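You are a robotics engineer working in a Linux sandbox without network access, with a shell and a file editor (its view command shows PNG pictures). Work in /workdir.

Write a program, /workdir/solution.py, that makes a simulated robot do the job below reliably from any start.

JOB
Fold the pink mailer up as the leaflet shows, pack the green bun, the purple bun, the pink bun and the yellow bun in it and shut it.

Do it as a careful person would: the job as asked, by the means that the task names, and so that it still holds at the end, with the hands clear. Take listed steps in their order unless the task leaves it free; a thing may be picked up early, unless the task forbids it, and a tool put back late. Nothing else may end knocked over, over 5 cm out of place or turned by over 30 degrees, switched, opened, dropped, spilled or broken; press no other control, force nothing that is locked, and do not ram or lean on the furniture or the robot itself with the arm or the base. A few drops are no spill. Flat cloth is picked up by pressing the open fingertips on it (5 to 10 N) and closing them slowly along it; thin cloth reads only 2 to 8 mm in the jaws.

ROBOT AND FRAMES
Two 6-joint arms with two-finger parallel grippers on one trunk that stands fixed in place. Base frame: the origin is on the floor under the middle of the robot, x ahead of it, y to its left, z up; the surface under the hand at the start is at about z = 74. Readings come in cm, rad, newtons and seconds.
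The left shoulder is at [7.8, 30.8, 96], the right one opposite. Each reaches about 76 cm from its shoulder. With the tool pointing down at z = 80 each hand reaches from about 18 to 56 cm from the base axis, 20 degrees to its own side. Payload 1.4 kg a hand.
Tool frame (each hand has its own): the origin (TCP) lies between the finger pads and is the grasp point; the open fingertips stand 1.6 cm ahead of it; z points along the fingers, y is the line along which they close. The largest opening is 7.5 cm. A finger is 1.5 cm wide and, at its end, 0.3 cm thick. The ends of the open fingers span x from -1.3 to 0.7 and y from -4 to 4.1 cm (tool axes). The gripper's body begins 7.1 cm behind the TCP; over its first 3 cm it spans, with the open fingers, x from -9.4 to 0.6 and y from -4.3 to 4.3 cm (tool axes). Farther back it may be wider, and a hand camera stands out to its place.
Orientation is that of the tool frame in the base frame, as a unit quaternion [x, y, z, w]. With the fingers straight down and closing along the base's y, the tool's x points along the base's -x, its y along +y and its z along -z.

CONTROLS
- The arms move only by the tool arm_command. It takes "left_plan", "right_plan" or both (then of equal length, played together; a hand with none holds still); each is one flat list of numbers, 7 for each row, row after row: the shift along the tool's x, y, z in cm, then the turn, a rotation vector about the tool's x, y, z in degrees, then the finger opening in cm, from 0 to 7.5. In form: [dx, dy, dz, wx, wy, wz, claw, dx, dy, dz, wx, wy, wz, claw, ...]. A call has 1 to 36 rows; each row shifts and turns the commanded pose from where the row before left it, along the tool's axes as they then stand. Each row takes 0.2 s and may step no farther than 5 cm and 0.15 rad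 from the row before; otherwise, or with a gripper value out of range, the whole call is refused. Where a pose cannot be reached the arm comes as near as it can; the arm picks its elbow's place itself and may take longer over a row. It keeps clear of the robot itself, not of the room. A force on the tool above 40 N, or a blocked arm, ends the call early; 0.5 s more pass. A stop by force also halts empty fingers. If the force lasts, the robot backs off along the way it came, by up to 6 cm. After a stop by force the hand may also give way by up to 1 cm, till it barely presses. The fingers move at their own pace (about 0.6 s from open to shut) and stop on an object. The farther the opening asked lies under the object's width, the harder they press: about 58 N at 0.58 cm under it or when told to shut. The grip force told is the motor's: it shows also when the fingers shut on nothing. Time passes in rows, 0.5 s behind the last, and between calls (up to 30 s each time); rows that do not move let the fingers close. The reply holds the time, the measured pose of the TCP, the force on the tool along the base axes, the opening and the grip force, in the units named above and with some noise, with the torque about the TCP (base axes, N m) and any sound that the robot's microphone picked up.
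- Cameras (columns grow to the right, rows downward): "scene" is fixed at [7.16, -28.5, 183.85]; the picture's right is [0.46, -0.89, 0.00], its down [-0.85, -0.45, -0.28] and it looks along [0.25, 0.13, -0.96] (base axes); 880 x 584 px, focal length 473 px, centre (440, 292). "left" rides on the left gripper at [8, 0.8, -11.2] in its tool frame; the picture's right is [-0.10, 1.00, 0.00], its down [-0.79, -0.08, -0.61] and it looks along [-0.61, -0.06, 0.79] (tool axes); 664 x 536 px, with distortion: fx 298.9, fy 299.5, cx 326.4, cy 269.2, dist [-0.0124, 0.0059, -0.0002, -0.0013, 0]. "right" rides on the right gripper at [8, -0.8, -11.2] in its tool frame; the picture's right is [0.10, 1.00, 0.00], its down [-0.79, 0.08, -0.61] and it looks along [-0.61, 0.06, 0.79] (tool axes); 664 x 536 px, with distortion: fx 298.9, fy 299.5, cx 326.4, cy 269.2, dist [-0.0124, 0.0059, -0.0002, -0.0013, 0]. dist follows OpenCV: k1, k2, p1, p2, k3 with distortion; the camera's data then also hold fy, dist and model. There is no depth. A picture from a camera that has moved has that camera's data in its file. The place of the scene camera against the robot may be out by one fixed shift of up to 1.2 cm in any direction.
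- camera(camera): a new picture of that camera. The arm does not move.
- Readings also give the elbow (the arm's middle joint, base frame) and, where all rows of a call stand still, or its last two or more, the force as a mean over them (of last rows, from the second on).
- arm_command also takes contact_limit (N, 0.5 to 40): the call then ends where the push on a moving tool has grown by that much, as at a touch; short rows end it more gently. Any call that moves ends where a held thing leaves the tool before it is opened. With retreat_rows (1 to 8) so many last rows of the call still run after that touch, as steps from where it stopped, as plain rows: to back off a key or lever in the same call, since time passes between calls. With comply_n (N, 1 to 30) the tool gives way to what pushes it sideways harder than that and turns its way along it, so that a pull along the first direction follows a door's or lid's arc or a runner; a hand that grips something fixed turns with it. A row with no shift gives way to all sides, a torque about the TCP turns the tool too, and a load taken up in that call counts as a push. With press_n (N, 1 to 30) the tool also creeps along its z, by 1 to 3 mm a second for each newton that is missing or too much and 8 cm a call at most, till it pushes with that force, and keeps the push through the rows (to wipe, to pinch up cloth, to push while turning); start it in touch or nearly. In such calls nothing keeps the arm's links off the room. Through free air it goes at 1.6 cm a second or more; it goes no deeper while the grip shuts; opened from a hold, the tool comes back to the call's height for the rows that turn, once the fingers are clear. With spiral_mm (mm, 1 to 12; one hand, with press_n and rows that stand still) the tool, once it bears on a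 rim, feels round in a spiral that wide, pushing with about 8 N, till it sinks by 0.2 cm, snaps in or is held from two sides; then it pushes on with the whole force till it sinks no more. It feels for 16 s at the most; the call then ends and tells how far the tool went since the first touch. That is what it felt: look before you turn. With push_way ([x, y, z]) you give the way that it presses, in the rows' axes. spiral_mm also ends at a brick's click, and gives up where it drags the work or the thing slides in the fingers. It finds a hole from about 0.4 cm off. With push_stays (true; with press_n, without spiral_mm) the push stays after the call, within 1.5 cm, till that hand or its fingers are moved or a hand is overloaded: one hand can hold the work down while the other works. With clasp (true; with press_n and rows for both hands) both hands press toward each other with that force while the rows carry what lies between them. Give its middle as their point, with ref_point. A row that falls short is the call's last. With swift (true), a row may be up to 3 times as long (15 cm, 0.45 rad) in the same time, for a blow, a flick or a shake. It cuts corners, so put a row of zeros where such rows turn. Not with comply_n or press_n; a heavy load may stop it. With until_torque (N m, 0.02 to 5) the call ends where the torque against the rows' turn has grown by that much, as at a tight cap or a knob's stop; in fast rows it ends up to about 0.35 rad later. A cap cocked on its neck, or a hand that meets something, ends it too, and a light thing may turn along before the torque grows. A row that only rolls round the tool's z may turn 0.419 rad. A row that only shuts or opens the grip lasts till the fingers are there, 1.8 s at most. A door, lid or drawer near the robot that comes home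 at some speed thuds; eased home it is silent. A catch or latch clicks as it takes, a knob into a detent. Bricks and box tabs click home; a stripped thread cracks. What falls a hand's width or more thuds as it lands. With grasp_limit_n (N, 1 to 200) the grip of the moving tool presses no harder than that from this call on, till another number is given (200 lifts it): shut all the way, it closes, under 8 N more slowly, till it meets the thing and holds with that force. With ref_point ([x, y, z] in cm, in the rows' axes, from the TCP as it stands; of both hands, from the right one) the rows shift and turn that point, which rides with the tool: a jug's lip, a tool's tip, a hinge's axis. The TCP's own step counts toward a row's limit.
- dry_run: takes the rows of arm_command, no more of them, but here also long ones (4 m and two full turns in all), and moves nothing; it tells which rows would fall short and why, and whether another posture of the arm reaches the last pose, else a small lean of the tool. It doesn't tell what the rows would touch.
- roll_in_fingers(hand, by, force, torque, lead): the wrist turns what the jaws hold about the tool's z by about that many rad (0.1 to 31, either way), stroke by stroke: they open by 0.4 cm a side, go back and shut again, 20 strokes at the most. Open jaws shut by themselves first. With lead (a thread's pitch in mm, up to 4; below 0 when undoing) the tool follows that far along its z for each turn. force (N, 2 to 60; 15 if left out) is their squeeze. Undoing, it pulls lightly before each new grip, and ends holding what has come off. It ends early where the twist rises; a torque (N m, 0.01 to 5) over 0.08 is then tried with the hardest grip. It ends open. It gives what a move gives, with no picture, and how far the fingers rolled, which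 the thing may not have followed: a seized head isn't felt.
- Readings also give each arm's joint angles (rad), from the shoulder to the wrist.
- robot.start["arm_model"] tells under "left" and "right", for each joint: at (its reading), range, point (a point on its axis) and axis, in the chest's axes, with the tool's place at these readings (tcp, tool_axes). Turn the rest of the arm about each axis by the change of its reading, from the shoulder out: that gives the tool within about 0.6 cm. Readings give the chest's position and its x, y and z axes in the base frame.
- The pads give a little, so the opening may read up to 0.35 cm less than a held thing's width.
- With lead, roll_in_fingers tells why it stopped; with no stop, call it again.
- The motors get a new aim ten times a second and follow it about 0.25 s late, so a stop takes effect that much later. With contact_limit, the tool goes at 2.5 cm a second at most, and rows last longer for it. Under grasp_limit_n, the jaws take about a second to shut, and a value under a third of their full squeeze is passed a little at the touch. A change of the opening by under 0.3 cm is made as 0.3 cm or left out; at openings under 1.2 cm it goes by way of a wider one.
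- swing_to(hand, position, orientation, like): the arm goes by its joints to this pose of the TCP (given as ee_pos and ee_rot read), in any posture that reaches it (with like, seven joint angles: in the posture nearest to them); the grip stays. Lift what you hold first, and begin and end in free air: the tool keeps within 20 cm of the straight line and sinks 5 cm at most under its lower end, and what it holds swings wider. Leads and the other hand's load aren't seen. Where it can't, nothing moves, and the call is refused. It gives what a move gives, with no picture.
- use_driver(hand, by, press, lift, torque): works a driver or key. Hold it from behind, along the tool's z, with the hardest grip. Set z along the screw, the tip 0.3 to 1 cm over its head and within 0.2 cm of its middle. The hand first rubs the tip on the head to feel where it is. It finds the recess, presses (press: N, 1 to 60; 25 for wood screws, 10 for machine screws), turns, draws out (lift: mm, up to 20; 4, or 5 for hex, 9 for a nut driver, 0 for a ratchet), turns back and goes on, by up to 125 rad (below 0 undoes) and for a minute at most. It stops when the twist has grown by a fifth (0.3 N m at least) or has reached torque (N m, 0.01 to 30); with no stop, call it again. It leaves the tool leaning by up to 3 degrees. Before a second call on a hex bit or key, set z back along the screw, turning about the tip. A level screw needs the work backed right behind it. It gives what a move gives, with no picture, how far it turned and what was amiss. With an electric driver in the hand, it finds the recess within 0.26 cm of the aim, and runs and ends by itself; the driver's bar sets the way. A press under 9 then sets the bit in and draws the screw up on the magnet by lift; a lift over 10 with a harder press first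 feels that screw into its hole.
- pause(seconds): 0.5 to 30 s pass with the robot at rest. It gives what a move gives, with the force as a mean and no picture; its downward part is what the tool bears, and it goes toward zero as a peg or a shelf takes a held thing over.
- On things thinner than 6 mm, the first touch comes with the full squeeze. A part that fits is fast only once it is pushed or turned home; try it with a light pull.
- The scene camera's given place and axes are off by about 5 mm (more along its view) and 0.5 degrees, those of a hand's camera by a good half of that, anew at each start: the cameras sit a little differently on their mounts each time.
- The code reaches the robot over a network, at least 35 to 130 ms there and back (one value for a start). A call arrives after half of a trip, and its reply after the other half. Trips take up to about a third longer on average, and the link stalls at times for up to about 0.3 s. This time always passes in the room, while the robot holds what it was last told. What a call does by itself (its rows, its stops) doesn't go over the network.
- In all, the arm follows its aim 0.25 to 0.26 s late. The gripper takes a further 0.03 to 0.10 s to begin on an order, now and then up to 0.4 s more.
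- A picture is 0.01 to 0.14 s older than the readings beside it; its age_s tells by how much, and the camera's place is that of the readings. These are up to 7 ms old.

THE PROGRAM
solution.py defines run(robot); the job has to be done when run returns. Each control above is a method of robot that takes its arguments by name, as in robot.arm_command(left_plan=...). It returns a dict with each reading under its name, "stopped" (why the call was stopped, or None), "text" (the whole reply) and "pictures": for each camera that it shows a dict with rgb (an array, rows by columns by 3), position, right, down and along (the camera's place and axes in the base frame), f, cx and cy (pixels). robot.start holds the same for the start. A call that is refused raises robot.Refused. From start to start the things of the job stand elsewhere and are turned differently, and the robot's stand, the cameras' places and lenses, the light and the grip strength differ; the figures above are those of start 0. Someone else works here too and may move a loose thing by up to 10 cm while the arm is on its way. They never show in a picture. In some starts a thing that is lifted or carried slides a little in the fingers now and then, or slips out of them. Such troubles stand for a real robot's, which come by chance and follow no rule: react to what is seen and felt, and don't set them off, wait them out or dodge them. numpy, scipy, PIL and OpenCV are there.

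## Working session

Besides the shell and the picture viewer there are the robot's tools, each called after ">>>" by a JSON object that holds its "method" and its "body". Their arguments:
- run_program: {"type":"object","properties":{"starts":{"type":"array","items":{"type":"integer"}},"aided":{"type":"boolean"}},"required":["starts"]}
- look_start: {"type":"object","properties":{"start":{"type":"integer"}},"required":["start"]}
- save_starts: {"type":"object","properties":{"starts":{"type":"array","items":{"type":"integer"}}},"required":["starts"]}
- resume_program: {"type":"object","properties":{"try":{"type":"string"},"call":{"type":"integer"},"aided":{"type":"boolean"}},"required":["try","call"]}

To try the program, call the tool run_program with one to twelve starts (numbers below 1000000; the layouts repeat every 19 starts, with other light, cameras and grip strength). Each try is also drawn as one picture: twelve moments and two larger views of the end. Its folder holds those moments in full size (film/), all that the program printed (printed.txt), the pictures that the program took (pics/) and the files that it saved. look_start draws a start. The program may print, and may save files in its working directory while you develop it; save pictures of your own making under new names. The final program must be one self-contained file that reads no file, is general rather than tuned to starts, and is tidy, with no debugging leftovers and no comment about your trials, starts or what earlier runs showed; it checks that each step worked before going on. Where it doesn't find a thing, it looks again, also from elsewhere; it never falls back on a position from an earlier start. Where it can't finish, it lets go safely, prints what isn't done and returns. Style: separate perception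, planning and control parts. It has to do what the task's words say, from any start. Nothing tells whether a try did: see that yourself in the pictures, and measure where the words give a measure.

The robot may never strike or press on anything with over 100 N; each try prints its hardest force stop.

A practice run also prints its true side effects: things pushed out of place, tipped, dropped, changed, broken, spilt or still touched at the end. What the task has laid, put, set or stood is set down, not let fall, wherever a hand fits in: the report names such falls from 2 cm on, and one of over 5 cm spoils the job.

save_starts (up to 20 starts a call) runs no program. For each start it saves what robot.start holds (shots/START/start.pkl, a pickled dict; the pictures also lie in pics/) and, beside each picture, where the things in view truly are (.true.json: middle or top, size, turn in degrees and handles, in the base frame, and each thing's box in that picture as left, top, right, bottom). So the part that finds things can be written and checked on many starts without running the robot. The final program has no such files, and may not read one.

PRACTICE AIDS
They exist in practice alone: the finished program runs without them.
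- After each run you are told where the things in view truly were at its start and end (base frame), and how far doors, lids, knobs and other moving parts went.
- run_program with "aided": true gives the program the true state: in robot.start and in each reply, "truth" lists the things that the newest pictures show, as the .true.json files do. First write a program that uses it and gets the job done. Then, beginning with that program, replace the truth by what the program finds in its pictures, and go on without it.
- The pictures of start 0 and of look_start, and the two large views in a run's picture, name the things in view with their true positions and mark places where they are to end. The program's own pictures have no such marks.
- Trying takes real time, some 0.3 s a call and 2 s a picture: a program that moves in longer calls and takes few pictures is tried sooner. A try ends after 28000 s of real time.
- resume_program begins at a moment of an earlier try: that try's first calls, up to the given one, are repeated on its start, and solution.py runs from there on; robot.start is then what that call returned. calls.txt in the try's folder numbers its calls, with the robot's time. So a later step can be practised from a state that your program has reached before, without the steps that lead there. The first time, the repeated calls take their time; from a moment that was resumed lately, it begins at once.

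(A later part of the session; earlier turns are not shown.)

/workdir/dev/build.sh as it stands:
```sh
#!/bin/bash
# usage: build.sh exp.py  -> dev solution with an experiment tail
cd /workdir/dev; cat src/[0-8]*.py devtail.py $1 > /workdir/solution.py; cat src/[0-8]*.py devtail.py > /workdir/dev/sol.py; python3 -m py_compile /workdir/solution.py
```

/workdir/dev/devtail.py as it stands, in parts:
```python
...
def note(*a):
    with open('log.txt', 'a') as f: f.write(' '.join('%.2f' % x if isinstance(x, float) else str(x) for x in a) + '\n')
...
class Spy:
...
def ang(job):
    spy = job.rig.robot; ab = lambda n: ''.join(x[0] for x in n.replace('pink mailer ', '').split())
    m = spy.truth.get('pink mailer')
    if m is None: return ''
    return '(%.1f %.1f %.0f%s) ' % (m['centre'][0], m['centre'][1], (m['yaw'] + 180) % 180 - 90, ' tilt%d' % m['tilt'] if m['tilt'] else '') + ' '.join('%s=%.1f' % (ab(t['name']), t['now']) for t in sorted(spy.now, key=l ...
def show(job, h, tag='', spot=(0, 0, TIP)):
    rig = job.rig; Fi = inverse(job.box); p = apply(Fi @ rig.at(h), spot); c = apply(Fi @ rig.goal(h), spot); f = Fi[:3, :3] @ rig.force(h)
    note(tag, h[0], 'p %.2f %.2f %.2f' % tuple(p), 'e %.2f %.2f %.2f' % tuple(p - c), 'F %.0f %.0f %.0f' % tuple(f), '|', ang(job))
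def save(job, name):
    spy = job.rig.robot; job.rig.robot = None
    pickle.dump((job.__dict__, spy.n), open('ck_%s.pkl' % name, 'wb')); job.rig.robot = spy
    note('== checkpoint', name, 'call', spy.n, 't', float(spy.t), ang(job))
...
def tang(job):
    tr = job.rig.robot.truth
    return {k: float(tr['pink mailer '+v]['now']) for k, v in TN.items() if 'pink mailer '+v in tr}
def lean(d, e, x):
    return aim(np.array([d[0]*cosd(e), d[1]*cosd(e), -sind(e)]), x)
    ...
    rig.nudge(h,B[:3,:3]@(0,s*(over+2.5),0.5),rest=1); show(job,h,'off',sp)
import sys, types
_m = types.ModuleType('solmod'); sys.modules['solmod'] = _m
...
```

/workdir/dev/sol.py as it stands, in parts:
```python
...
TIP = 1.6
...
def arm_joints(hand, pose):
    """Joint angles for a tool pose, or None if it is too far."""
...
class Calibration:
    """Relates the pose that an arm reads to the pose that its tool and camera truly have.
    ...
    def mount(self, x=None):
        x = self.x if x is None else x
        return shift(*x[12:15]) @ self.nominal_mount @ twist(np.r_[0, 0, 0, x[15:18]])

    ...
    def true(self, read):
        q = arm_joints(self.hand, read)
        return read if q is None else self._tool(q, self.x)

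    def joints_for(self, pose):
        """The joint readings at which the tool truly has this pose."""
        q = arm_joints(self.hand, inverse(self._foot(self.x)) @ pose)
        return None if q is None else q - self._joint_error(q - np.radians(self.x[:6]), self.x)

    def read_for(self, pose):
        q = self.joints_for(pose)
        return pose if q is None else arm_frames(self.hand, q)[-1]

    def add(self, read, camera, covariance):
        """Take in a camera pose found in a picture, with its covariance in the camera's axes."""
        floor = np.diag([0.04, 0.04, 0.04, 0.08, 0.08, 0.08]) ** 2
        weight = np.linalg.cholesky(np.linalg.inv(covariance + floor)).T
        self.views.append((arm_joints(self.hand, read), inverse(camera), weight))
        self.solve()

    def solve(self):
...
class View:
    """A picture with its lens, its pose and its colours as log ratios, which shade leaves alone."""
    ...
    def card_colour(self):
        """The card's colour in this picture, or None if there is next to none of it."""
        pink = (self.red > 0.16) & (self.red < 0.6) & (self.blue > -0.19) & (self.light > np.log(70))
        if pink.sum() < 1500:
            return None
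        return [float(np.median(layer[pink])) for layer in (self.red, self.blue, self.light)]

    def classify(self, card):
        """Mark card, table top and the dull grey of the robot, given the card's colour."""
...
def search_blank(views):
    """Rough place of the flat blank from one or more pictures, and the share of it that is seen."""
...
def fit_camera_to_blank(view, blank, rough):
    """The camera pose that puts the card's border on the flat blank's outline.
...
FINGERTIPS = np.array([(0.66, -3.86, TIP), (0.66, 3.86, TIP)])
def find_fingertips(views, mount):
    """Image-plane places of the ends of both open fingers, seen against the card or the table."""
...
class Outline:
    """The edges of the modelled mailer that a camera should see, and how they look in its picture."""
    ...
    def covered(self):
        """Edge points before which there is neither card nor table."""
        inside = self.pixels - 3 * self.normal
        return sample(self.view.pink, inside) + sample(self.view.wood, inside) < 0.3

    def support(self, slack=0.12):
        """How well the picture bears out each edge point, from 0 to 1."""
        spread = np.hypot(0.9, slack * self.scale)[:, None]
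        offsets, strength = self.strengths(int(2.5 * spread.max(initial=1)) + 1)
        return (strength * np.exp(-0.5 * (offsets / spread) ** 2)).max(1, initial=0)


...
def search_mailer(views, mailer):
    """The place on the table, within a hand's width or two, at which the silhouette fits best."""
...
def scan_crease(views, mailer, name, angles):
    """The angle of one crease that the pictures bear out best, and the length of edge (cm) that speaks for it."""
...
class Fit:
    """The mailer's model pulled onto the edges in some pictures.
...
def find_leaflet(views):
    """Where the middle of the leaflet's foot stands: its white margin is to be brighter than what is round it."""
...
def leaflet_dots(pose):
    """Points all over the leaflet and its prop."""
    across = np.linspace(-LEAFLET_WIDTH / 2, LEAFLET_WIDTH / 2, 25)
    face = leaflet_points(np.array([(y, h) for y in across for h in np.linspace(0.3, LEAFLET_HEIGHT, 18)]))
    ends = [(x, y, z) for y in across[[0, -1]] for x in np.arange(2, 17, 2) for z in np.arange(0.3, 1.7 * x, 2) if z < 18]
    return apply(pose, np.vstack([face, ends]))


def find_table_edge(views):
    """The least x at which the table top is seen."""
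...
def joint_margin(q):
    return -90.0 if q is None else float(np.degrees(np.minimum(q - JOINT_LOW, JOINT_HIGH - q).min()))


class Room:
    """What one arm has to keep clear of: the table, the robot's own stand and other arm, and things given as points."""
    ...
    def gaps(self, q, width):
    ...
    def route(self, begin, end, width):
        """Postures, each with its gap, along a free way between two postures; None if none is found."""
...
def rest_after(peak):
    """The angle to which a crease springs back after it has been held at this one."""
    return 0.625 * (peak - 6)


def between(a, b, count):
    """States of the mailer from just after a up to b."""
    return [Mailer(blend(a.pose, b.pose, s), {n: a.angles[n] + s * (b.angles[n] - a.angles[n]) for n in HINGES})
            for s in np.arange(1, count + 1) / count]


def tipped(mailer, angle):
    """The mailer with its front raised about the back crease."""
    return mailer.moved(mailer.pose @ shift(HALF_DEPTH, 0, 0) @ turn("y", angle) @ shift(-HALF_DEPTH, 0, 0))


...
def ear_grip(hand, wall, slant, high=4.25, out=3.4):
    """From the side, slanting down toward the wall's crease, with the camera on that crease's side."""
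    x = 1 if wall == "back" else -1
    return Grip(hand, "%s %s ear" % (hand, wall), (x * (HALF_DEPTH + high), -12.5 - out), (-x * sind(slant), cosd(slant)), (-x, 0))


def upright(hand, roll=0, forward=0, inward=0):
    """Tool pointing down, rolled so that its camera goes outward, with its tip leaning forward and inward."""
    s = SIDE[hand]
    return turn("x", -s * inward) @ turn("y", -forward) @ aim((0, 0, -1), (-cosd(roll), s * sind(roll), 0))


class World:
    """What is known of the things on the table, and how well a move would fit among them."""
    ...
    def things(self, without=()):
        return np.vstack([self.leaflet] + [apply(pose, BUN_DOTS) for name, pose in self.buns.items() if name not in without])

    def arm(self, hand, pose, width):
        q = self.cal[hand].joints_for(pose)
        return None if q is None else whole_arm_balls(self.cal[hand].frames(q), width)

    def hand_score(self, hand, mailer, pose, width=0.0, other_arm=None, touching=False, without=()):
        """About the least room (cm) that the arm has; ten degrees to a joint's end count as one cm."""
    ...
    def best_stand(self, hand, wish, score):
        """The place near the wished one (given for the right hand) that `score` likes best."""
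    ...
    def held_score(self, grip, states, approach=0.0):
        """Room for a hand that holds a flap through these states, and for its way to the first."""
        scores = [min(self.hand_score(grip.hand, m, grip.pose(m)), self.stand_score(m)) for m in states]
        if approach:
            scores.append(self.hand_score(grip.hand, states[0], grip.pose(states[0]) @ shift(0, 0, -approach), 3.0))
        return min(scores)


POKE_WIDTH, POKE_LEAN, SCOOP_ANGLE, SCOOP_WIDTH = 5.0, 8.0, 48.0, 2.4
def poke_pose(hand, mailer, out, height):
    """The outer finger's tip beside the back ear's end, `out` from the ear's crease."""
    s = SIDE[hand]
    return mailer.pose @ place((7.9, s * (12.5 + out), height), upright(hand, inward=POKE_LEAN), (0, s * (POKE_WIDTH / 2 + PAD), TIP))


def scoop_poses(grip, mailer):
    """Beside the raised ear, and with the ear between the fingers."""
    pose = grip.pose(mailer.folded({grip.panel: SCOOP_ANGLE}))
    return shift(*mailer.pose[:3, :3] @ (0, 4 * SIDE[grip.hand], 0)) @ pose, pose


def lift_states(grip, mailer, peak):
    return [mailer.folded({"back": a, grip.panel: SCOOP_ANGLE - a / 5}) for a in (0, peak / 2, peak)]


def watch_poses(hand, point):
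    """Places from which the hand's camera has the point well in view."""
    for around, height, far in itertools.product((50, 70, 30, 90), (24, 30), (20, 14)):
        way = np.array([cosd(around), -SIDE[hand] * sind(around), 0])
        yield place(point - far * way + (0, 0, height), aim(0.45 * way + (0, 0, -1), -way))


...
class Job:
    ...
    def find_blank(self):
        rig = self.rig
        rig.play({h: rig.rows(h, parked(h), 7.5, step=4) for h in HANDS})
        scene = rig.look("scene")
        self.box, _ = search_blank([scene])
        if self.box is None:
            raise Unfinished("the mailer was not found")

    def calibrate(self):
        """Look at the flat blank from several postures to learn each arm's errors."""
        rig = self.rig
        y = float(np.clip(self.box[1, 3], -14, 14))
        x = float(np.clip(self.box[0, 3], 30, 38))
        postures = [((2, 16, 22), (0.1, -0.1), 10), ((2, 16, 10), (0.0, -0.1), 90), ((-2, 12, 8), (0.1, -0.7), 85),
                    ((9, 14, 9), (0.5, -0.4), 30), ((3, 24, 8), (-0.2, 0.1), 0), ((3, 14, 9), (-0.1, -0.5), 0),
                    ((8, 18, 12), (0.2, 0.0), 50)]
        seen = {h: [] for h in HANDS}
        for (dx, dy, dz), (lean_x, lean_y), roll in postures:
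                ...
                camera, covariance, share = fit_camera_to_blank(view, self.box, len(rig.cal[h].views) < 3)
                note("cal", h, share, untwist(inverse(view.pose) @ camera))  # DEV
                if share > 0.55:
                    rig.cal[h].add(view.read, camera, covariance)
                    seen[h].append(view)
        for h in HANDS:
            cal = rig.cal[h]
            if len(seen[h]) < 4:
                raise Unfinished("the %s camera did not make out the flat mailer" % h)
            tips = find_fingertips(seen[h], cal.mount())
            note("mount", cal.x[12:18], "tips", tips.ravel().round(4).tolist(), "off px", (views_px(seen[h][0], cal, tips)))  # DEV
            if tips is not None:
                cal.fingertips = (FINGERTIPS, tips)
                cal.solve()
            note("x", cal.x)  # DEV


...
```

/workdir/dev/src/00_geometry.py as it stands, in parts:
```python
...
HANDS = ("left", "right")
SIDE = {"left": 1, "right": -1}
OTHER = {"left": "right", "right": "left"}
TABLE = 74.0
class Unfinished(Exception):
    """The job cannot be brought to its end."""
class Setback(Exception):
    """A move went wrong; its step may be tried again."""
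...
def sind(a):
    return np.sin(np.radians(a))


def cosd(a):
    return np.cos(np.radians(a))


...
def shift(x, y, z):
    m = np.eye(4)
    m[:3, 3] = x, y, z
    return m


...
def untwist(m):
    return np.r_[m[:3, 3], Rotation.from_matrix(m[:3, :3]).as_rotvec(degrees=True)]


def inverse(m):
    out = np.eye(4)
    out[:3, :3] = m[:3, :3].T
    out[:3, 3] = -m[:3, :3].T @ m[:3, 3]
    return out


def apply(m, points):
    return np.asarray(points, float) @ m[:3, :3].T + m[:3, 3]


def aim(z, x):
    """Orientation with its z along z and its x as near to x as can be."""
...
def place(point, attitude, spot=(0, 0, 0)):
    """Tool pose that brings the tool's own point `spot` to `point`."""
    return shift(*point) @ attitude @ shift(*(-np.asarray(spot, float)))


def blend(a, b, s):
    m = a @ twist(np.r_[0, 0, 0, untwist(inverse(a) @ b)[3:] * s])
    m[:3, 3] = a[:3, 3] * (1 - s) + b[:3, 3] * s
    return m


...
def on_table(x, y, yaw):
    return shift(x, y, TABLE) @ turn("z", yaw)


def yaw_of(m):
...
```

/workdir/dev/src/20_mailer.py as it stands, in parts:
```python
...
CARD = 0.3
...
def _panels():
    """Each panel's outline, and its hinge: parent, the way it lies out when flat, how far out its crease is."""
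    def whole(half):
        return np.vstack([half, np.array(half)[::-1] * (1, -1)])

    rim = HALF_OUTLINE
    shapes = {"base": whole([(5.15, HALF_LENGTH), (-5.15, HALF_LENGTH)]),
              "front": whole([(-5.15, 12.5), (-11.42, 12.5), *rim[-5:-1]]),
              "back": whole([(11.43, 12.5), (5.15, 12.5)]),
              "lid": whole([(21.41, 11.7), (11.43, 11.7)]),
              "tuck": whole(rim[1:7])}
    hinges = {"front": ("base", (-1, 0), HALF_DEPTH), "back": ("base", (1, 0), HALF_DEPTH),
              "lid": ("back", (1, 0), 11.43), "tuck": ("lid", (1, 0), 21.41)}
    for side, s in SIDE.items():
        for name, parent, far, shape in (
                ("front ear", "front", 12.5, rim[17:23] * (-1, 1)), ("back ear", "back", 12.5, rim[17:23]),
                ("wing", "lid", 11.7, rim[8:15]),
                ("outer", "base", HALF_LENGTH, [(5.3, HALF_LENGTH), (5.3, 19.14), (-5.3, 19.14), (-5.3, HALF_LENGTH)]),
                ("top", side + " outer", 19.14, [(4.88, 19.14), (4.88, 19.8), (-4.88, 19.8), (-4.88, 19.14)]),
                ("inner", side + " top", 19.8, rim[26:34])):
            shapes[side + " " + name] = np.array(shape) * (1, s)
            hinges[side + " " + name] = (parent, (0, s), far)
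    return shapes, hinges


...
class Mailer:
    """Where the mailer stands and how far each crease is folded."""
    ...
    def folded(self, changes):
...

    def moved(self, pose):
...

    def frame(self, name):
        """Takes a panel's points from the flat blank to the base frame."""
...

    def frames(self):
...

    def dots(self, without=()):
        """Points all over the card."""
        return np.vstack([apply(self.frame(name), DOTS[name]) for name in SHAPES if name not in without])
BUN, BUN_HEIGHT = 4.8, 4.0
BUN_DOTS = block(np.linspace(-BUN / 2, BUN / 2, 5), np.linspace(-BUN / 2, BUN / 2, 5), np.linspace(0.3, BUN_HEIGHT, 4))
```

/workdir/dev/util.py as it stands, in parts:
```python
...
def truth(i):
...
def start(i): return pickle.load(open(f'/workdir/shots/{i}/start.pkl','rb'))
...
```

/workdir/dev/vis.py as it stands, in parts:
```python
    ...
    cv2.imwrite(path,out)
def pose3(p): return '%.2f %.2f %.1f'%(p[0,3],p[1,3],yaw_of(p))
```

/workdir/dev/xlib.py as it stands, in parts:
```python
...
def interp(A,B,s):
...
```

```bash
cd /workdir/dev; python3 - <<'E'
p='src/20_mailer.py'; s=open(p).read()
s=s.replace("without])\nBUN,","without])\n\n\nBUN,"); open(p,'w').write(s)
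E
cat > src/40_control.py <<'E'
# ======================================================================== control

class Rig:
    """Both arms, driven by true poses in the base frame."""
    ROWS_PER_CALL = 36

    def __init__(self, robot):
        self.robot = robot
        self.state = robot.start
        self.aim = {h: self.read(h) for h in HANDS}
        self.opening = {h: float(min(7.5, self.width(h))) for h in HANDS}
        self.cal = {h: Calibration(h, inverse(self.read(h)) @ View(h, robot.start["pictures"][h]).told) for h in HANDS}
        self.card_colour = {}
        self.scene_pose = None

    def read(self, hand):
        pose = shift(*self.state[hand + "_ee_pos"])
        pose[:3, :3] = Rotation.from_quat(self.state[hand + "_ee_rot"]).as_matrix()
        return pose

    def at(self, hand):
        """Where the tool truly is."""
        return self.cal[hand].true(self.read(hand))

    def goal(self, hand):
        """Where the tool is told to be."""
        return self.cal[hand].true(self.aim[hand])

    def lag(self, hand):
        """How far the tool is held off its goal."""
        return self.at(hand)[:3, 3] - self.goal(hand)[:3, 3]

    def force(self, hand):
        return np.array(self.state.get(hand + "_mean force", self.state[hand + "_ft_force"]), float)

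    def width(self, hand):
        return float(self.state[hand + "_width"])

    def look(self, camera):
        view = View(camera, self.robot.camera(camera=camera)["pictures"][camera])
        if camera in HANDS:
            cal = self.cal[camera]
            view.read = view.told @ inverse(cal.nominal_mount)
            view.pose = cal.true(view.read) @ cal.mount()
        elif self.scene_pose is not None:
            view.pose = self.scene_pose
        if camera in self.card_colour:
            view.classify(self.card_colour[camera])
        return view

    def rows(self, hand, poses, opening=None, step=3.0, swing=7.0, rest=0):
        """Rows (pose, opening) through the given poses, at most `step` cm and `swing` degrees each."""
        opening = self.opening[hand] if opening is None else opening
        last, rows = self.goal(hand), []
        for pose in [poses] if isinstance(poses, np.ndarray) else poses:
            change = untwist(inverse(last) @ pose)
            count = max(1, int(np.ceil(max(np.linalg.norm(change[:3]) / step, np.linalg.norm(change[3:]) / swing) - 0.01)))
            rows += [(blend(last, pose, (i + 1) / count), opening) for i in range(count)]
            last = pose
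        return rows + [(last, opening)] * rest

    def route_rows(self, hand, way, opening):
        """Rows along a route: long ones in the open and short ones near things."""
        poses = [self.cal[hand].frames(q)[-1] for q, _ in way]
        costs = [0.0]
        for a, b, (_, gap) in zip(poses, poses[1:], way[1:]):
            change = untwist(inverse(a) @ b)
            pace = float(np.clip(0.35 + 0.25 * gap, 0.35, 1.0))
            costs.append(costs[-1] + 1e-6 + max(np.linalg.norm(change[:3]) / 4.4, np.linalg.norm(change[3:]) / 7.8) / pace)
        joints = np.array([q for q, _ in way])
        stops = np.linspace(0, costs[-1], int(costs[-1]) + 2)[1:]
        joints = np.stack([np.interp(stops, costs, column) for column in joints.T], 1)
        return self.rows(hand, [self.cal[hand].frames(q)[-1] for q in joints], opening, step=4.8, swing=8.4)

    def play(self, plans, **options):
        """Play rows for one or both hands; a stop is a setback."""
        count = max(len(rows) for rows in plans.values())
        for first in range(0, count, self.ROWS_PER_CALL):
            call, aims = {}, {}
            for hand, rows in plans.items():
                flat, last = [], self.aim[hand]
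                for i in range(first, min(count, first + self.ROWS_PER_CALL)):
                    pose, self.opening[hand] = rows[min(i, len(rows) - 1)]
                    target = self.cal[hand].read_for(pose)
                    flat += [round(float(x), 4) for x in (*untwist(inverse(last) @ target), self.opening[hand])]
                    last = target
                call[hand + "_plan"], aims[hand] = flat, last
            self.state = self.robot.arm_command(**call, **options)
            self.aim.update(aims)
            for hand in HANDS:
                if self.state["stopped"] or hand + " hand out of reach" in self.state["text"]:
                    self.aim[hand] = self.read(hand)
            if self.state["stopped"]:
                raise Setback("the arm was stopped: %s" % self.state["stopped"])

    def move(self, hand, poses, opening=None, step=3.0, swing=7.0, rest=0, **options):
        self.play({hand: self.rows(hand, poses, opening, step, swing, rest)}, **options)

    def nudge(self, hand, by, **options):
        self.move(hand, shift(*by) @ self.goal(hand), **options)

    def wait(self, seconds):
        self.state = self.robot.pause(seconds=seconds)

    def touch_down(self, hand, pose):
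        """Go down onto what is expected at this pose. Returns how much higher it was met."""
        for depth in (0.5, 0.9, 1.3):
            self.move(hand, [shift(0, 0, 0.4) @ pose, shift(0, 0, -depth) @ pose][depth > 0.5:], step=1.5, rest=1)
            if self.lag(hand)[2] > 0.25:
                return self.at(hand)[2, 3] - pose[2, 3]
        raise Setback("the fingers met nothing to bear on")


E
cat > src/60_job.py <<'E'
# ======================================================================== the job

def parked(hand):
    return place((27, 42 * SIDE[hand], 99), upright(hand))


class Hands:
    """Looking, and moving about among the things."""

    def __init__(self, robot):
        self.rig = Rig(robot)
        self.world = World(self.rig.cal)

    @property
    def mailer(self):
        return self.world.mailer

    @mailer.setter
    def mailer(self, mailer):
        self.world.mailer = mailer

    def survey(self):
        """Find the flat blank, the leaflet and the table's edge in the scene picture."""
        rig, world = self.rig, self.world
        rig.play({h: rig.rows(h, parked(h), 7.5, step=4) for h in HANDS})
        scene = rig.look("scene")
        blank, _ = search_blank([scene])
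        if blank is None:
            raise Unfinished("the mailer was not found")
        rig.card_colour["scene"] = scene.card_colour()
        scene.classify(rig.card_colour["scene"])
        for _ in range(2):
            fit = Fit([scene], Mailer(blank), {}, place_spread=(3, 3, 5))
            blank, scene.pose = fit.mailer.pose, fit.cameras[0]
        self.mailer, rig.scene_pose = fit.mailer, scene.pose
        world.leaflet = leaflet_dots(find_leaflet([scene])[0])
        world.table_edge = find_table_edge([scene])
        note("survey", pose3(blank), fit.share(), "leaflet", world.leaflet[[0, 432]], "edge", world.table_edge)  # DEV

    def calibrate(self):
        """Look at the flat blank from several postures to learn each arm's errors."""
        rig, blank = self.rig, self.mailer.pose
        x, y = np.clip(blank[:2, 3], (30, -14), (38, 14))
        postures = [((2, 16, 22), (0.1, -0.1), 10), ((2, 16, 10), (0.0, -0.1), 90), ((-2, 12, 8), (0.1, -0.7), 85),
                    ((9, 14, 9), (0.5, -0.4), 30), ((3, 24, 8), (-0.2, 0.1), 0), ((3, 14, 9), (-0.1, -0.5), 0),
                    ((8, 18, 12), (0.2, 0.0), 50)]
        seen = {h: [] for h in HANDS}
        for (dx, dy, dz), (lean_x, lean_y), roll in postures:
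            plans = {}
            for h in HANDS:
                s = SIDE[h]
                attitude = aim((lean_x, s * lean_y, -1), (-cosd(roll), s * sind(roll), 0))
                plans[h] = rig.rows(h, place((x + dx, y + s * dy, TABLE + dz), attitude), step=4, swing=8)
            rig.play(plans)
            for h in HANDS:
                view = rig.look(h)
                camera, covariance, share = fit_camera_to_blank(view, blank, len(rig.cal[h].views) < 3)
                note("cal", h, share, untwist(inverse(view.pose) @ camera))  # DEV
                if share > 0.55:
                    rig.cal[h].add(view.read, camera, covariance)
                    seen[h].append(view)
        for h in HANDS:
            cal = rig.cal[h]
            if len(seen[h]) < 4:
                raise Unfinished("the %s camera did not make out the flat mailer" % h)
            rig.card_colour[h] = np.median([view.card_colour() for view in seen[h]], axis=0)
            tips = find_fingertips(seen[h], cal.mount())
            if tips is not None:
                cal.fingertips = (FINGERTIPS, tips)
                cal.solve()
            note("x", cal.x)  # DEV

    def other_arm(self, hand):
        other = OTHER[hand]
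        return self.world.arm(other, self.rig.goal(other), self.rig.opening[other])

    def go(self, hand, pose, opening=None):
        """Move to a pose by a free way."""
        rig, cal = self.rig, self.rig.cal[hand]
        opening = rig.opening[hand] if opening is None else opening
        room = Room(cal, np.vstack([self.mailer.dots(), self.world.things()]), self.other_arm(hand))
        end = cal.joints_for(pose)
        way = None if joint_margin(end) < 1 else room.route(arm_joints(hand, rig.aim[hand]), end, max(opening, rig.opening[hand]))
        if way is None:
            note("no way", hand, joint_margin(end), end is not None and room.gaps(end, opening), room.gaps(arm_joints(hand, rig.aim[hand]), opening))  # DEV
            raise Setback("no free way for the %s hand" % hand)
        rig.play({hand: rig.route_rows(hand, way, opening)})

    def best_pose(self, hand, poses, width=0.0, other_arm=None, **how):
        """The first of the poses that has the most room."""
        other_arm = self.other_arm(hand) if other_arm is None else other_arm
        scored = [(self.world.hand_score(hand, self.mailer, p, width, other_arm, **how) - 0.01 * i, p) for i, p in enumerate(poses)]
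        note("best pose", hand, np.argmax([s for s, _ in scored]), "%.2f" % max(s for s, _ in scored))  # DEV
        return max(scored, key=lambda found: found[0])[1]

    def stand_by(self, hand):
        """Take the hand out of the way, to where its camera sees the mailer."""
        self.go(hand, self.best_pose(hand, watch_poses(hand, apply(self.mailer.pose, (0, 6 * SIDE[hand], 3))), 3.0), 3.0)

    def observe(self, cameras, scans=(), loose=2.0):
        """Bring the model up to date from new pictures. `scans` names creases with the angles that they may have."""
        views = [self.rig.look(camera) for camera in cameras]
        spreads = {name: 0.5 if name.endswith(("top", "inner", "outer")) and abs(angle) < 1 else loose
                   for name, angle in self.mailer.angles.items()}
        spreads.update({name: 8.0 for name, _ in scans})
        fit = self.fit(views, self.mailer, spreads, scans)
        if fit.share()[0] < 0.55:
            found = self.fit(views, search_mailer(views, self.mailer), spreads, scans)
            fit = max(fit, found, key=lambda f: f.support.sum())
        report(self, views, fit)  # DEV
        if fit.share()[0] < 0.4:
            raise Setback("the mailer was not made out")
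        self.mailer = fit.mailer
        return fit

    @staticmethod
    def fit(views, mailer, spreads, scans):
        for _ in range(2):
            for name, angles in scans:
                mailer = mailer.folded({name: scan_crease(views, mailer, name, angles)[0]})
            fit = Fit(views, mailer, spreads)
            mailer = fit.mailer
        return fit

    def hold_down(self, hand, spots, busy):
        """Press the card on the table at one of the spots, clear of the other hand at its `busy` pose."""
        width = 4.0
        poses = [self.mailer.pose @ place((x, y, CARD), upright(hand, roll), (0, 0, TIP)) for x, y in spots for roll in (0, 40, 90, -40)]
        pose = self.best_pose(hand, poses, width, self.world.arm(OTHER[hand], busy, 5.0), touching=True)
        self.go(hand, shift(0, 0, 2.5) @ pose, width)
        higher = self.rig.touch_down(hand, pose)
        self.rig.move(hand, shift(0, 0, higher - 0.7) @ pose)
        show(self, hand, "hold %.2f" % higher)  # DEV

    def lift_off(self, hand):
        self.rig.nudge(hand, (0, 0, 3.5))

    def pinch(self, hand):
        """Shut the fingers on a flap."""
        self.rig.move(hand, self.rig.goal(hand), 0.0, rest=3, grasp_limit_n=200)
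        show(self, hand, "pinch %.2f" % self.rig.width(hand))  # DEV
        if not 0.08 < self.rig.width(hand) < 0.7:
            raise Setback("the %s hand missed a flap" % hand)

    def take(self, grip, opening=3.0, back=4.0):
        """Take hold of a flap that stands free."""
        hand = grip.hand
        self.go(hand, grip.pose(self.mailer) @ shift(0, 0, -back), opening)
        self.observe([hand])
        self.rig.move(hand, [grip.pose(self.mailer) @ shift(0, 0, -back), grip.pose(self.mailer)], step=1.5)
        self.pinch(hand)

    def let_go(self, hand, opening=3.0, back=4.0):
        pose = self.rig.goal(hand)
        self.rig.play({hand: [(pose, opening)] * 2 + self.rig.rows(hand, pose @ shift(0, 0, -back), opening, step=1.5)})

    def lead(self, grip, states, press=0.0, pace=1.0):
        """Lead the held flap through these states of the mailer."""
        poses, last = [], self.mailer
        for state in states:
            change = untwist(inverse(grip.pose(last)) @ grip.pose(state))
            count = int(max(np.linalg.norm(change[:3]) / 1.5, np.linalg.norm(change[3:]) / 5) / pace) + 1
            poses += [shift(0, 0, -press) @ grip.pose(m) for m in between(last, state, count)]
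            last = state
        self.rig.move(grip.hand, poses)
        self.mailer = last
        show(self, grip.hand, "led w %.2f" % self.rig.width(grip.hand))  # DEV
        if self.rig.width(grip.hand) < 0.08:
            raise Setback("a flap slipped from the %s hand" % grip.hand)


class Job(Hands):
    LIFT, TIP_UP, FORK = 72.0, 16.0, 30.0

    def poke(self, hand):
        """Rub the back ear's edge up with one pad, till the ear stays off the table."""
        rig, ear, reach = self.rig, hand + " back ear", 4.75
        self.go(hand, poke_pose(hand, self.mailer, reach + 0.8, 2.5), POKE_WIDTH)
        self.observe([hand])
        table = rig.touch_down(hand, poke_pose(hand, self.mailer, reach + 0.8, 0.0))
        show(self, hand, "table %.2f" % table)  # DEV
        path = [(reach + 0.8, -0.1), (reach - 1.3, -0.1), (reach - 1.3, -0.1)]
        path += [(reach * cosd(a) - 1.3, reach * sind(a)) for a in (3, 6, 10, 15, 20, 25, 30, 35, 40, 42, 42, 42)]
        rig.move(hand, [poke_pose(hand, self.mailer, out, table + up) for out, up in path], step=0.6)
        show(self, hand, "poked")  # DEV
        rig.move(hand, poke_pose(hand, self.mailer, reach + 1.5, 4.0), step=1.5)
        self.observe([hand], [(ear, np.arange(0, 30, 2.0))])
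        if self.mailer.angles[ear] < 7:
            raise Setback("the ear did not come up")

    def lift_back_wall(self):
        """Raise the back wall and the lid by an ear. Returns the grip, which goes on holding it."""
        rig, world = self.rig, self.world

        def score(grip):
            return min(world.hand_score(grip.hand, self.mailer, pose, POKE_WIDTH, touching=True) for pose in
                       (poke_pose(grip.hand, self.mailer, 5.5, 0), *scoop_poses(grip, self.mailer))) + 0.01 * SIDE[grip.hand] * yaw_of(self.mailer.pose)

        grip = max((ear_grip(h, "back", 20, 3.25, 3.2) for h in HANDS), key=score)
        hand, helper = grip.hand, OTHER[grip.hand]
        self.hold_down(helper, [(7.9, y * SIDE[helper]) for y in (7, 3)], poke_pose(hand, self.mailer, 3, 0))
        self.poke(hand)
        beside, around = scoop_poses(grip, self.mailer)
        self.go(hand, shift(0, 0, 2) @ beside, SCOOP_WIDTH)
        rig.move(hand, [beside, around], step=1.2)
        self.pinch(hand)
        self.mailer = self.mailer.folded({grip.panel: SCOOP_ANGLE})
        self.lift_off(helper)
        self.stand_by(helper)
        here = self.mailer.pose
        wish = (here[0, 3], -SIDE[hand] * here[1, 3], -SIDE[hand] * yaw_of(here))
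        stand = world.best_stand(hand, wish, lambda p: world.held_score(grip, lift_states(grip, self.mailer.moved(p), self.LIFT)))
        self.lead(grip, [self.mailer.moved(stand)], press=-0.1)
        self.lead(grip, lift_states(grip, self.mailer, self.LIFT), press=0.1)
        rig.wait(7)
        self.lead(grip, [self.mailer.folded({"back": rest_after(self.LIFT), grip.panel: 35})])
        return grip

    def take_front_wall(self, back_grip):
        """One hand tips the front off the table, and the other takes the front wall by its ear."""
        rig, world, hand = self.rig, self.world, OTHER[back_grip.hand]
        grip = ear_grip(hand, "front", 40)

        def score(pose):
            up = tipped(self.mailer.moved(pose), self.TIP_UP)
            return min(world.held_score(back_grip, [up]), world.held_score(grip, [up.folded({"front": self.FORK})], 4.0))

        self.lead(back_grip, [self.mailer.moved(world.best_stand(hand, (36, 7, 18), score))], press=-0.1)
        self.observe([hand, "scene"])
        flat = self.mailer
        self.lead(back_grip, [tipped(flat, self.TIP_UP)], press=0.05)
        pose = grip.pose(self.mailer.folded({"front": self.FORK}))
        below = shift(*self.mailer.frame("front")[:3, 2] * -4.2 * sind(self.FORK)) @ pose
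        self.go(hand, below @ shift(0, 0, -4.5), 4.0)
        show(self, hand, "before fork")  # DEV
        rig.look(hand)  # DEV
        rig.move(hand, below, step=1.5)
        rig.look(hand)  # DEV
        rig.play({hand: [(blend(below, pose, s), 4.0 * (1 - s)) for s in (0.25, 0.5, 0.75, 1)]})
        self.pinch(hand)
        self.mailer = self.mailer.folded({"front": self.FORK})
        self.let_go(back_grip.hand)
        self.mailer = self.mailer.folded({back_grip.panel: 24})
        self.stand_by(back_grip.hand)
        self.lead(grip, [self.mailer.moved(flat.pose).folded({"front": 55})])
        return grip

    def crease_wall(self, grip, wall, stages):
        """Bend a wall past upright in stages, each at the place that suits the arm for it."""
        world = self.world
        for wish, peak, seconds in stages:
            def states(pose):
                now = self.mailer.moved(pose)
                return [now] + between(now, now.folded({wall: peak}), 3)

            if wish is not None:
                stand = world.best_stand(grip.hand, wish, lambda p: world.held_score(grip, states(p)))
                self.lead(grip, [self.mailer.moved(stand)], press=-0.1)
            self.lead(grip, [self.mailer.folded({wall: peak})], press=0.15)
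            self.rig.look("scene")  # DEV
            show(self, grip.hand, "peak")  # DEV
            self.rig.wait(seconds)
            self.lead(grip, [self.mailer.folded({wall: rest_after(peak)})])


E
python3 - <<'E'
p='devtail.py'; s=open(p).read()
i=s.index('def show('); j=s.index('def save(')
s=s[:i]+'''def pose3(p): return '%.2f %.2f %.1f'%(p[0,3],p[1,3],yaw_of(p))
def abbr(n): return ''.join(x[0] for x in n.split())
def show(job, h, tag='', spot=(0, 0, 0)):
    rig = job.rig; Fi = inverse(job.mailer.pose); p = apply(Fi @ rig.at(h), spot); c = apply(Fi @ rig.goal(h), spot); f = Fi[:3, :3] @ rig.force(h)
    r = Fi[:3,:3] @ rig.goal(h)[:3,:3] @ untwist(inverse(rig.goal(h)) @ rig.at(h))[3:]
    note('t%d #%d'%(rig.robot.t,rig.robot.n), tag, h[0], 'p %.1f %.1f %.1f' % tuple(p), 'e %.2f %.2f %.2f' % tuple(p - c), 'r %.1f %.1f %.1f'%tuple(r), 'F %.0f %.0f %.0f' % tuple(f), '|', ang(job))
def report(job, views, fit):
    m=fit.mailer; spy=job.rig.robot
    note('t%d #%d see'%(spy.t,spy.n), ''.join(v.name[0] for v in views), pose3(m.pose), 'moved', untwist(inverse(job.mailer.pose)@m.pose)[[0,1,5]], 'share %.2f/%d'%fit.share(), ' '.join('%s=%.0f'%(abbr(n),a) for n,a in m.angles.items() if abs(a)>2.5), '|', ang(job))
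    for v,c in zip(views,fit.cameras):
        told=v.pose; v.pose=c; o=Outline(v,m); s=o.support(); cov=o.covered(); v.pose=told; im=v.rgb[...,::-1].copy()
        for p,ss,cc in zip(o.pixels,s,cov):
            cv2.circle(im,tuple(int(x) for x in np.round(p*16)),18,(160,160,160) if cc else (0,200,0) if ss>0.5 else (255,0,0) if ss>0.2 else (0,0,255),-1,cv2.LINE_AA,4)
        cv2.imwrite('fit_%03d_%s.jpg'%(spy.n,v.name),im)
    pickle.dump((job.mailer,m,[(v.name,v.pose,v.lens,v.dist,cv2.imencode('.png',v.rgb)[1],job.rig.card_colour[v.name]) for v in views],tang(job)),open('obs_%03d.pkl'%spy.n,'wb'))
def true_buns(job):
    for n,t in job.rig.robot.truth.items():
        if n.endswith(' bun'): job.world.buns[n.split()[0]]=on_table(t['centre'][0],t['centre'][1],t['yaw'])
def guarded(f):
    def run(robot):
        try: f(robot)
        except Exception:
            import traceback; note(traceback.format_exc())
    return run
'''+s[j:]
i=s.index('def lean('); j=s.index('import sys, types')
s=s[:i]+s[j:]
s=s.replace("d(ab" ,"d(ab")
open(p,'w').write(s)
E
sed -i '/^def pose3/d' vis.py
cat > x1.py <<'E'
@guarded
def run(robot):
    job=Job(Spy(robot)); job.survey(); job.calibrate(); true_buns(job); save(job,'cal')
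    g=job.lift_back_wall(); save(job,'lift')
    f=job.take_front_wall(g); save(job,'front')
    job.crease_wall(f,'front',[(None,115,1),((36,9,-3),140,9)])
    job.let_go(f.hand); job.observe([f.hand,g.hand,'scene'],[('front',np.arange(50,100,3.))]); save(job,'fdone')
E
./build.sh x1.py
```

```text
(no output)
```

>>> {"method": "run_program", "body": {"starts": [10], "aided": true}}

```text
start 10: the program ran to its end; ended at 108 s after 67 calls; force stops 0; side effects: none; picture: runs/029_start10/film.png
truly, at the start (base frame, cm): pink mailer middle [41.0, 1.7, 74.1], turned -106.0 degrees; green bun middle [75.7, 27.8, 76.0], turned 62.0 degrees; pink mailer inside top [41.4, 1.6, 74.3], turned -106.0 degrees; purple bun middle [49.6, 37.4, 76.0], turned -148.0 degrees; pink bun middle [64.3, -37.5, 76.0], turned -14.0 degrees; yellow bun middle [57.8, -24.8, 76.0], turned -115.0 degrees; pink mailer right front ear middle [29.1, -10.2, 74.1], turned to -0.0 degrees (shut 90.0, open 0.0); pink mailer right outer wall middle [36.6, -13.7, 74.1], turned to -0.0 degrees (shut 90.0, open 0.0); pink mailer right wall top middle [35.6, -17.0, 74.1], turned to -0.0 degrees (shut 90.0, open 0.0); pink mailer right inner wall middle [34.7, -20.3, 74.1], turned to -0.0 degrees (shut 90.0, open 0.0); pink mailer front wall middle [33.1, 4.0, 74.1], turned to 0.0 degrees (shut 90.0, open 0.0); pink mailer left front ear middle [37.3, 18.1, 74.1], turned to -0.0 degrees (shut 90.0, open 0.0); pink mailer right back ear middle [44.8, -14.7, 74.1], turned to 0.0 degrees (shut 90.0, open 0.0); pink mailer left outer wall middle [45.5, 17.1, 74.1], turned to -0.0 degrees (shut 90.0, open 0.0); pink mailer back wall middle [49.0, -0.6, 74.1], turned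 to -0.0 degrees (shut 90.0, open 0.0); pink mailer left wall top middle [46.4, 20.4, 74.1], turned to -0.0 degrees (shut 90.0, open 0.0)
truly, at the end (base frame, cm): pink mailer middle [37.2, -9.1, 75.4], turned -88.0 degrees; green bun middle [75.7, 27.8, 76.0], turned 62.0 degrees; pink mailer inside top [37.6, -9.1, 75.4], turned -88.0 degrees; purple bun middle [49.6, 37.4, 76.0], turned -148.0 degrees; pink bun middle [64.3, -37.5, 76.0], turned -14.0 degrees; yellow bun middle [57.8, -24.8, 76.0], turned -114.0 degrees; pink mailer left front ear middle [31.9, 5.5, 79.6], turned to -0.3 degrees (shut 90.0, open 0.0); pink mailer left wall top middle [36.6, 10.4, 75.4], turned to 0.3 degrees (shut 90.0, open 0.0); pink mailer left outer wall middle [36.7, 6.9, 75.4], turned to 0.2 degrees (shut 90.0, open 0.0); pink mailer left inner wall middle [36.6, 13.8, 75.4], turned to -0.0 degrees (shut 90.0, open 0.0); pink mailer left back ear middle [44.6, 5.9, 75.1], turned to 0.1 degrees (shut 90.0, open 0.0); pink mailer front wall middle [32.3, -9.2, 79.7], turned to 79.1 degrees (shut 90.0, open 0.0); pink mailer left lid wing middle [52.5, 5.3, 77.6], turned to 0.0 degrees (shut 90.0, open 0.0); pink mailer right front ear middle [32.7, -24.0, 79.6], turned to -1.4 degrees (shut 90.0, open 0.0); pink mailer back wall middle [45.2, -8.9, 75.2], turned to 31.6 degrees (shut 90.0, open 0.0); pink mailer lid middle [52.9, -8.7, 77.7], turned to -0.2 degrees (shut 90.0, open 0.0)
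truly, parts that move: pink mailer right front ear turns from 90 (shut) to 0 (open) degrees: -0 at the start, -1.8 to 1 on the way, -1.4 at the end; pink mailer right outer wall turns from 90 (shut) to 0 (open) degrees: -0 at the start, -0 to 1.1 on the way, 0.3 at the end; pink mailer right wall top turns from 90 (shut) to 0 (open) degrees: -0 at the start, -0 to -0 on the way, -0 at the end; pink mailer right inner wall turns from 90 (shut) to 0 (open) degrees: -0 at the start, -0 to -0 on the way, -0 at the end; pink mailer front wall turns from 90 (shut) to 0 (open) degrees: 0 at the start, 0 to 135.9 on the way, 79.1 at the end; pink mailer left front ear turns from 90 (shut) to 0 (open) degrees: -0 at the start, -2.7 to 1.4 on the way, -0.3 at the end; pink mailer right back ear turns from 90 (shut) to 0 (open) degrees: 0 at the start, 0 to 47.2 on the way, 24.9 at the end; pink mailer left outer wall turns from 90 (shut) to 0 (open) degrees: -0 at the start, -0 to 2.9 on the way, 0.2 at the end
```

```bash
cd /workdir; d=$(ls -d runs/* | tail -1); echo $d; grep -v '^cal' $d/log.txt | cut -c1-230
```

```text
runs/029_start10
survey 39.62 1.92 -16.1 (0.8792765879000644, 190.2) leaflet [[ 68.34 -28.69  74.26]
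 [ 74.55  12.85  74.26]] edge 25.50
x [ 0.02  0.17 -0.07 -4.73  1.15 -4.07 -3.41 -0.3   0.37  0.12 -0.29 -0.02  0.34  0.21 -0.12  0.22 -0.12 -0.04  0.49  0.56]
x [ 0.38  0.11 -0.34  3.08  1.84 -2.27 -0.31  0.4  -0.24  0.12 -0.05  0.38 -0.43 -0.03  0.16  0.37  0.26  0.06  0.46  0.62]
== checkpoint cal call 23 t 21.60 (41.0 1.7 -16) 
best pose left 2 1.09
t26 #26 hold 0.08 l p 8.1 6.9 2.0 e 0.18 -0.07 0.67 r 0.2 -0.3 0.4 F -0 -2 10 | (41.0 1.7 -16) 
t29 #28 see r 39.68 1.93 -16.0 moved [0.05 0.02 0.03] share 0.92/67  | (41.0 1.7 -16) 
t31 #29 table -0.05 r p 7.8 -15.7 1.9 e -0.10 -0.11 0.45 r -0.1 -0.1 0.0 F -0 -1 10 | (41.0 1.7 -16) 
t35 #30 poked r p 7.7 -13.5 4.8 e -0.17 -1.23 -0.26 r -3.0 -0.0 0.9 F -0 -3 1 | (41.1 1.9 -16) rbe=36.3
t36 #32 see r 39.76 2.04 -15.9 moved [0.05 0.13 0.16] share 0.90/72 rbe=13 | (41.1 1.9 -16) rbe=13.3
t44 #35 pinch 0.20 r p 8.2 -14.7 2.8 e -0.14 -0.03 0.24 r 0.5 0.2 0.1 F -1 -0 1 | (41.1 2.1 -16) rbe=47.1
best pose left 0 1.50
stand (np.float64(39.75941684496643), np.float64(2.040771853629949), np.float64(-15.879680249511336)) [ 39.76   2.04 -15.88] 1.21
t49 #38 led w 0.20 r p 8.2 -14.7 2.8 e -0.13 -0.02 0.16 r 0.5 0.2 0.1 F -1 0 -0 | (41.1 2.1 -16) rbe=47.2
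t53 #39 led w 0.20 r p 3.8 -14.9 3.8 e -0.68 0.26 0.08 r 1.5 2.4 0.8 F 0 -1 3 | (40.8 2.8 -17 tilt1) bw=68.7 fw=1.1 rbe=31.9 rfe=1.0 row=1.1
t62 #41 led w 0.20 r p 6.4 -15.1 3.8 e 0.00 -0.02 0.16 r 0.1 -0.3 -0.1 F -1 -0 0 | (41.4 2.1 -16) bw=41.2 fw=1.1 rbe=35.0 rfe=1.0
== checkpoint lift call 41 t 62.70 (41.4 2.1 -16) bw=41.2 fw=1.1 rbe=35.0 rfe=1.0
stand (36, 7, 18) [36.  7. 18.] 1.27
t64 #42 led w 0.20 r p 6.4 -14.8 3.9 e 0.05 0.28 0.15 r 0.4 0.4 -0.1 F 1 1 -0 | (37.8 -6.6 -18) bw=40.1 fw=0.9 rbe=34.4 rfe=1.0
t64 #44 see ls 36.23 -6.16 -18.3 moved [-0.04  0.87 -0.25] share 0.86/352 b=40 rbe=35 | (37.8 -6.6 -18) bw=40.1 fw=0.9 rbe=34.4 rfe=1.0
t66 #45 led w 0.20 r p 6.6 -14.8 3.8 e 0.08 0.30 0.24 r 0.6 -0.3 -0.1 F -1 -0 2 | (38.3 -5.9 -19 tilt10) bw=33.7 fw=0.9 rbe=34.4 rfe=1.0 row=0.9
t70 #46 before fork l p -11.6 19.4 1.6 e -0.30 0.04 -0.01 r -0.0 0.2 0.4 F 1 1 -0 | (38.3 -5.9 -19 tilt10) rbe=34.3 rfe=1.0 row=0.9
t74 #51 pinch 0.37 l p -8.7 15.7 2.9 e 0.15 -0.22 0.60 r 0.2 -2.4 -0.8 F -3 1 1 | (38.9 -6.1 -20 tilt20) low=2.6 rbe=34.3 rfe=1.0
best pose right 1 1.49
t79 #54 led w 0.44 l p -6.5 15.7 4.9 e 1.12 -0.22 1.27 r 0.0 -5.4 -1.9 F -1 1 4 | (39.5 -6.5 -21 tilt9) bw=33.7 fw=33.4 low=2.2 rfe=0.9
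== checkpoint front call 54 t 79.80 (39.5 -6.5 -21 tilt9) bw=33.7 fw=33.4 low=2.2 rfe=0.9
t83 #55 led w 0.34 l p -2.4 15.2 4.6 e 0.90 -0.69 0.79 r -2.9 -2.5 0.8 F 1 1 8 | (38.4 -6.6 -20 tilt3) bw=33.6 fw=108.5 lfe=-2.7 low=2.9 rfe=0.9
t83 #56 peak l p -2.4 15.2 4.6 e 0.90 -0.69 0.79 r -2.9 -2.5 0.8 F 1 1 8 | (38.4 -6.6 -20 tilt3) bw=33.6 fw=108.5 lfe=-2.7 low=2.9 rfe=0.9
t87 #58 led w 0.27 l p -6.5 15.4 4.6 e 0.26 -0.52 0.48 r -1.8 -1.8 -0.8 F -1 1 4 | (37.8 -6.4 -21) bw=33.4 fw=65.4 lfe=-1.8 rbe=24.9 rfe=0.9
stand (36, 9, -3) [36.  9. -3.] 1.50
t89 #59 led w 0.27 l p -6.5 15.7 4.5 e 0.25 -0.23 0.33 r -0.7 -1.4 -0.6 F 0 0 1 | (37.6 -8.8 0) bw=33.1 fw=65.4 lfe=-2.4 rfe=0.9
t93 #60 led w 0.37 l p -1.5 15.3 3.5 e 0.37 -0.64 0.77 r -2.6 -0.4 1.3 F -0 -1 6 | (37.4 -8.9 2) bw=33.0 fw=135.5
t93 #61 peak l p -1.5 15.3 3.5 e 0.37 -0.64 0.77 r -2.6 -0.4 1.3 F -0 -1 6 | (37.4 -8.9 2) bw=33.0 fw=135.5 rfe=-0.9
t106 #63 led w 0.27 l p -5.8 15.1 4.9 e -0.16 -0.77 0.57 r -2.5 0.4 -1.2 F -1 1 4 | (37.0 -9.1 2) bw=32.1 fw=84.2 rfe=-1.4
t107 #67 see lrs 36.54 -8.92 2.0 moved [ 0.54  0.06 -0.99] share 0.58/697 f=97 b=18 lfe=-5 lw=-3 rbe=22 | (37.2 -9.1 2 tilt14) bw=31.6 fw=79.1 rfe=-1.4
== checkpoint fdone call 67 t 107.90 (37.2 -9.1 2 tilt14) bw=31.6 fw=79.1 rfe=-1.4
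```

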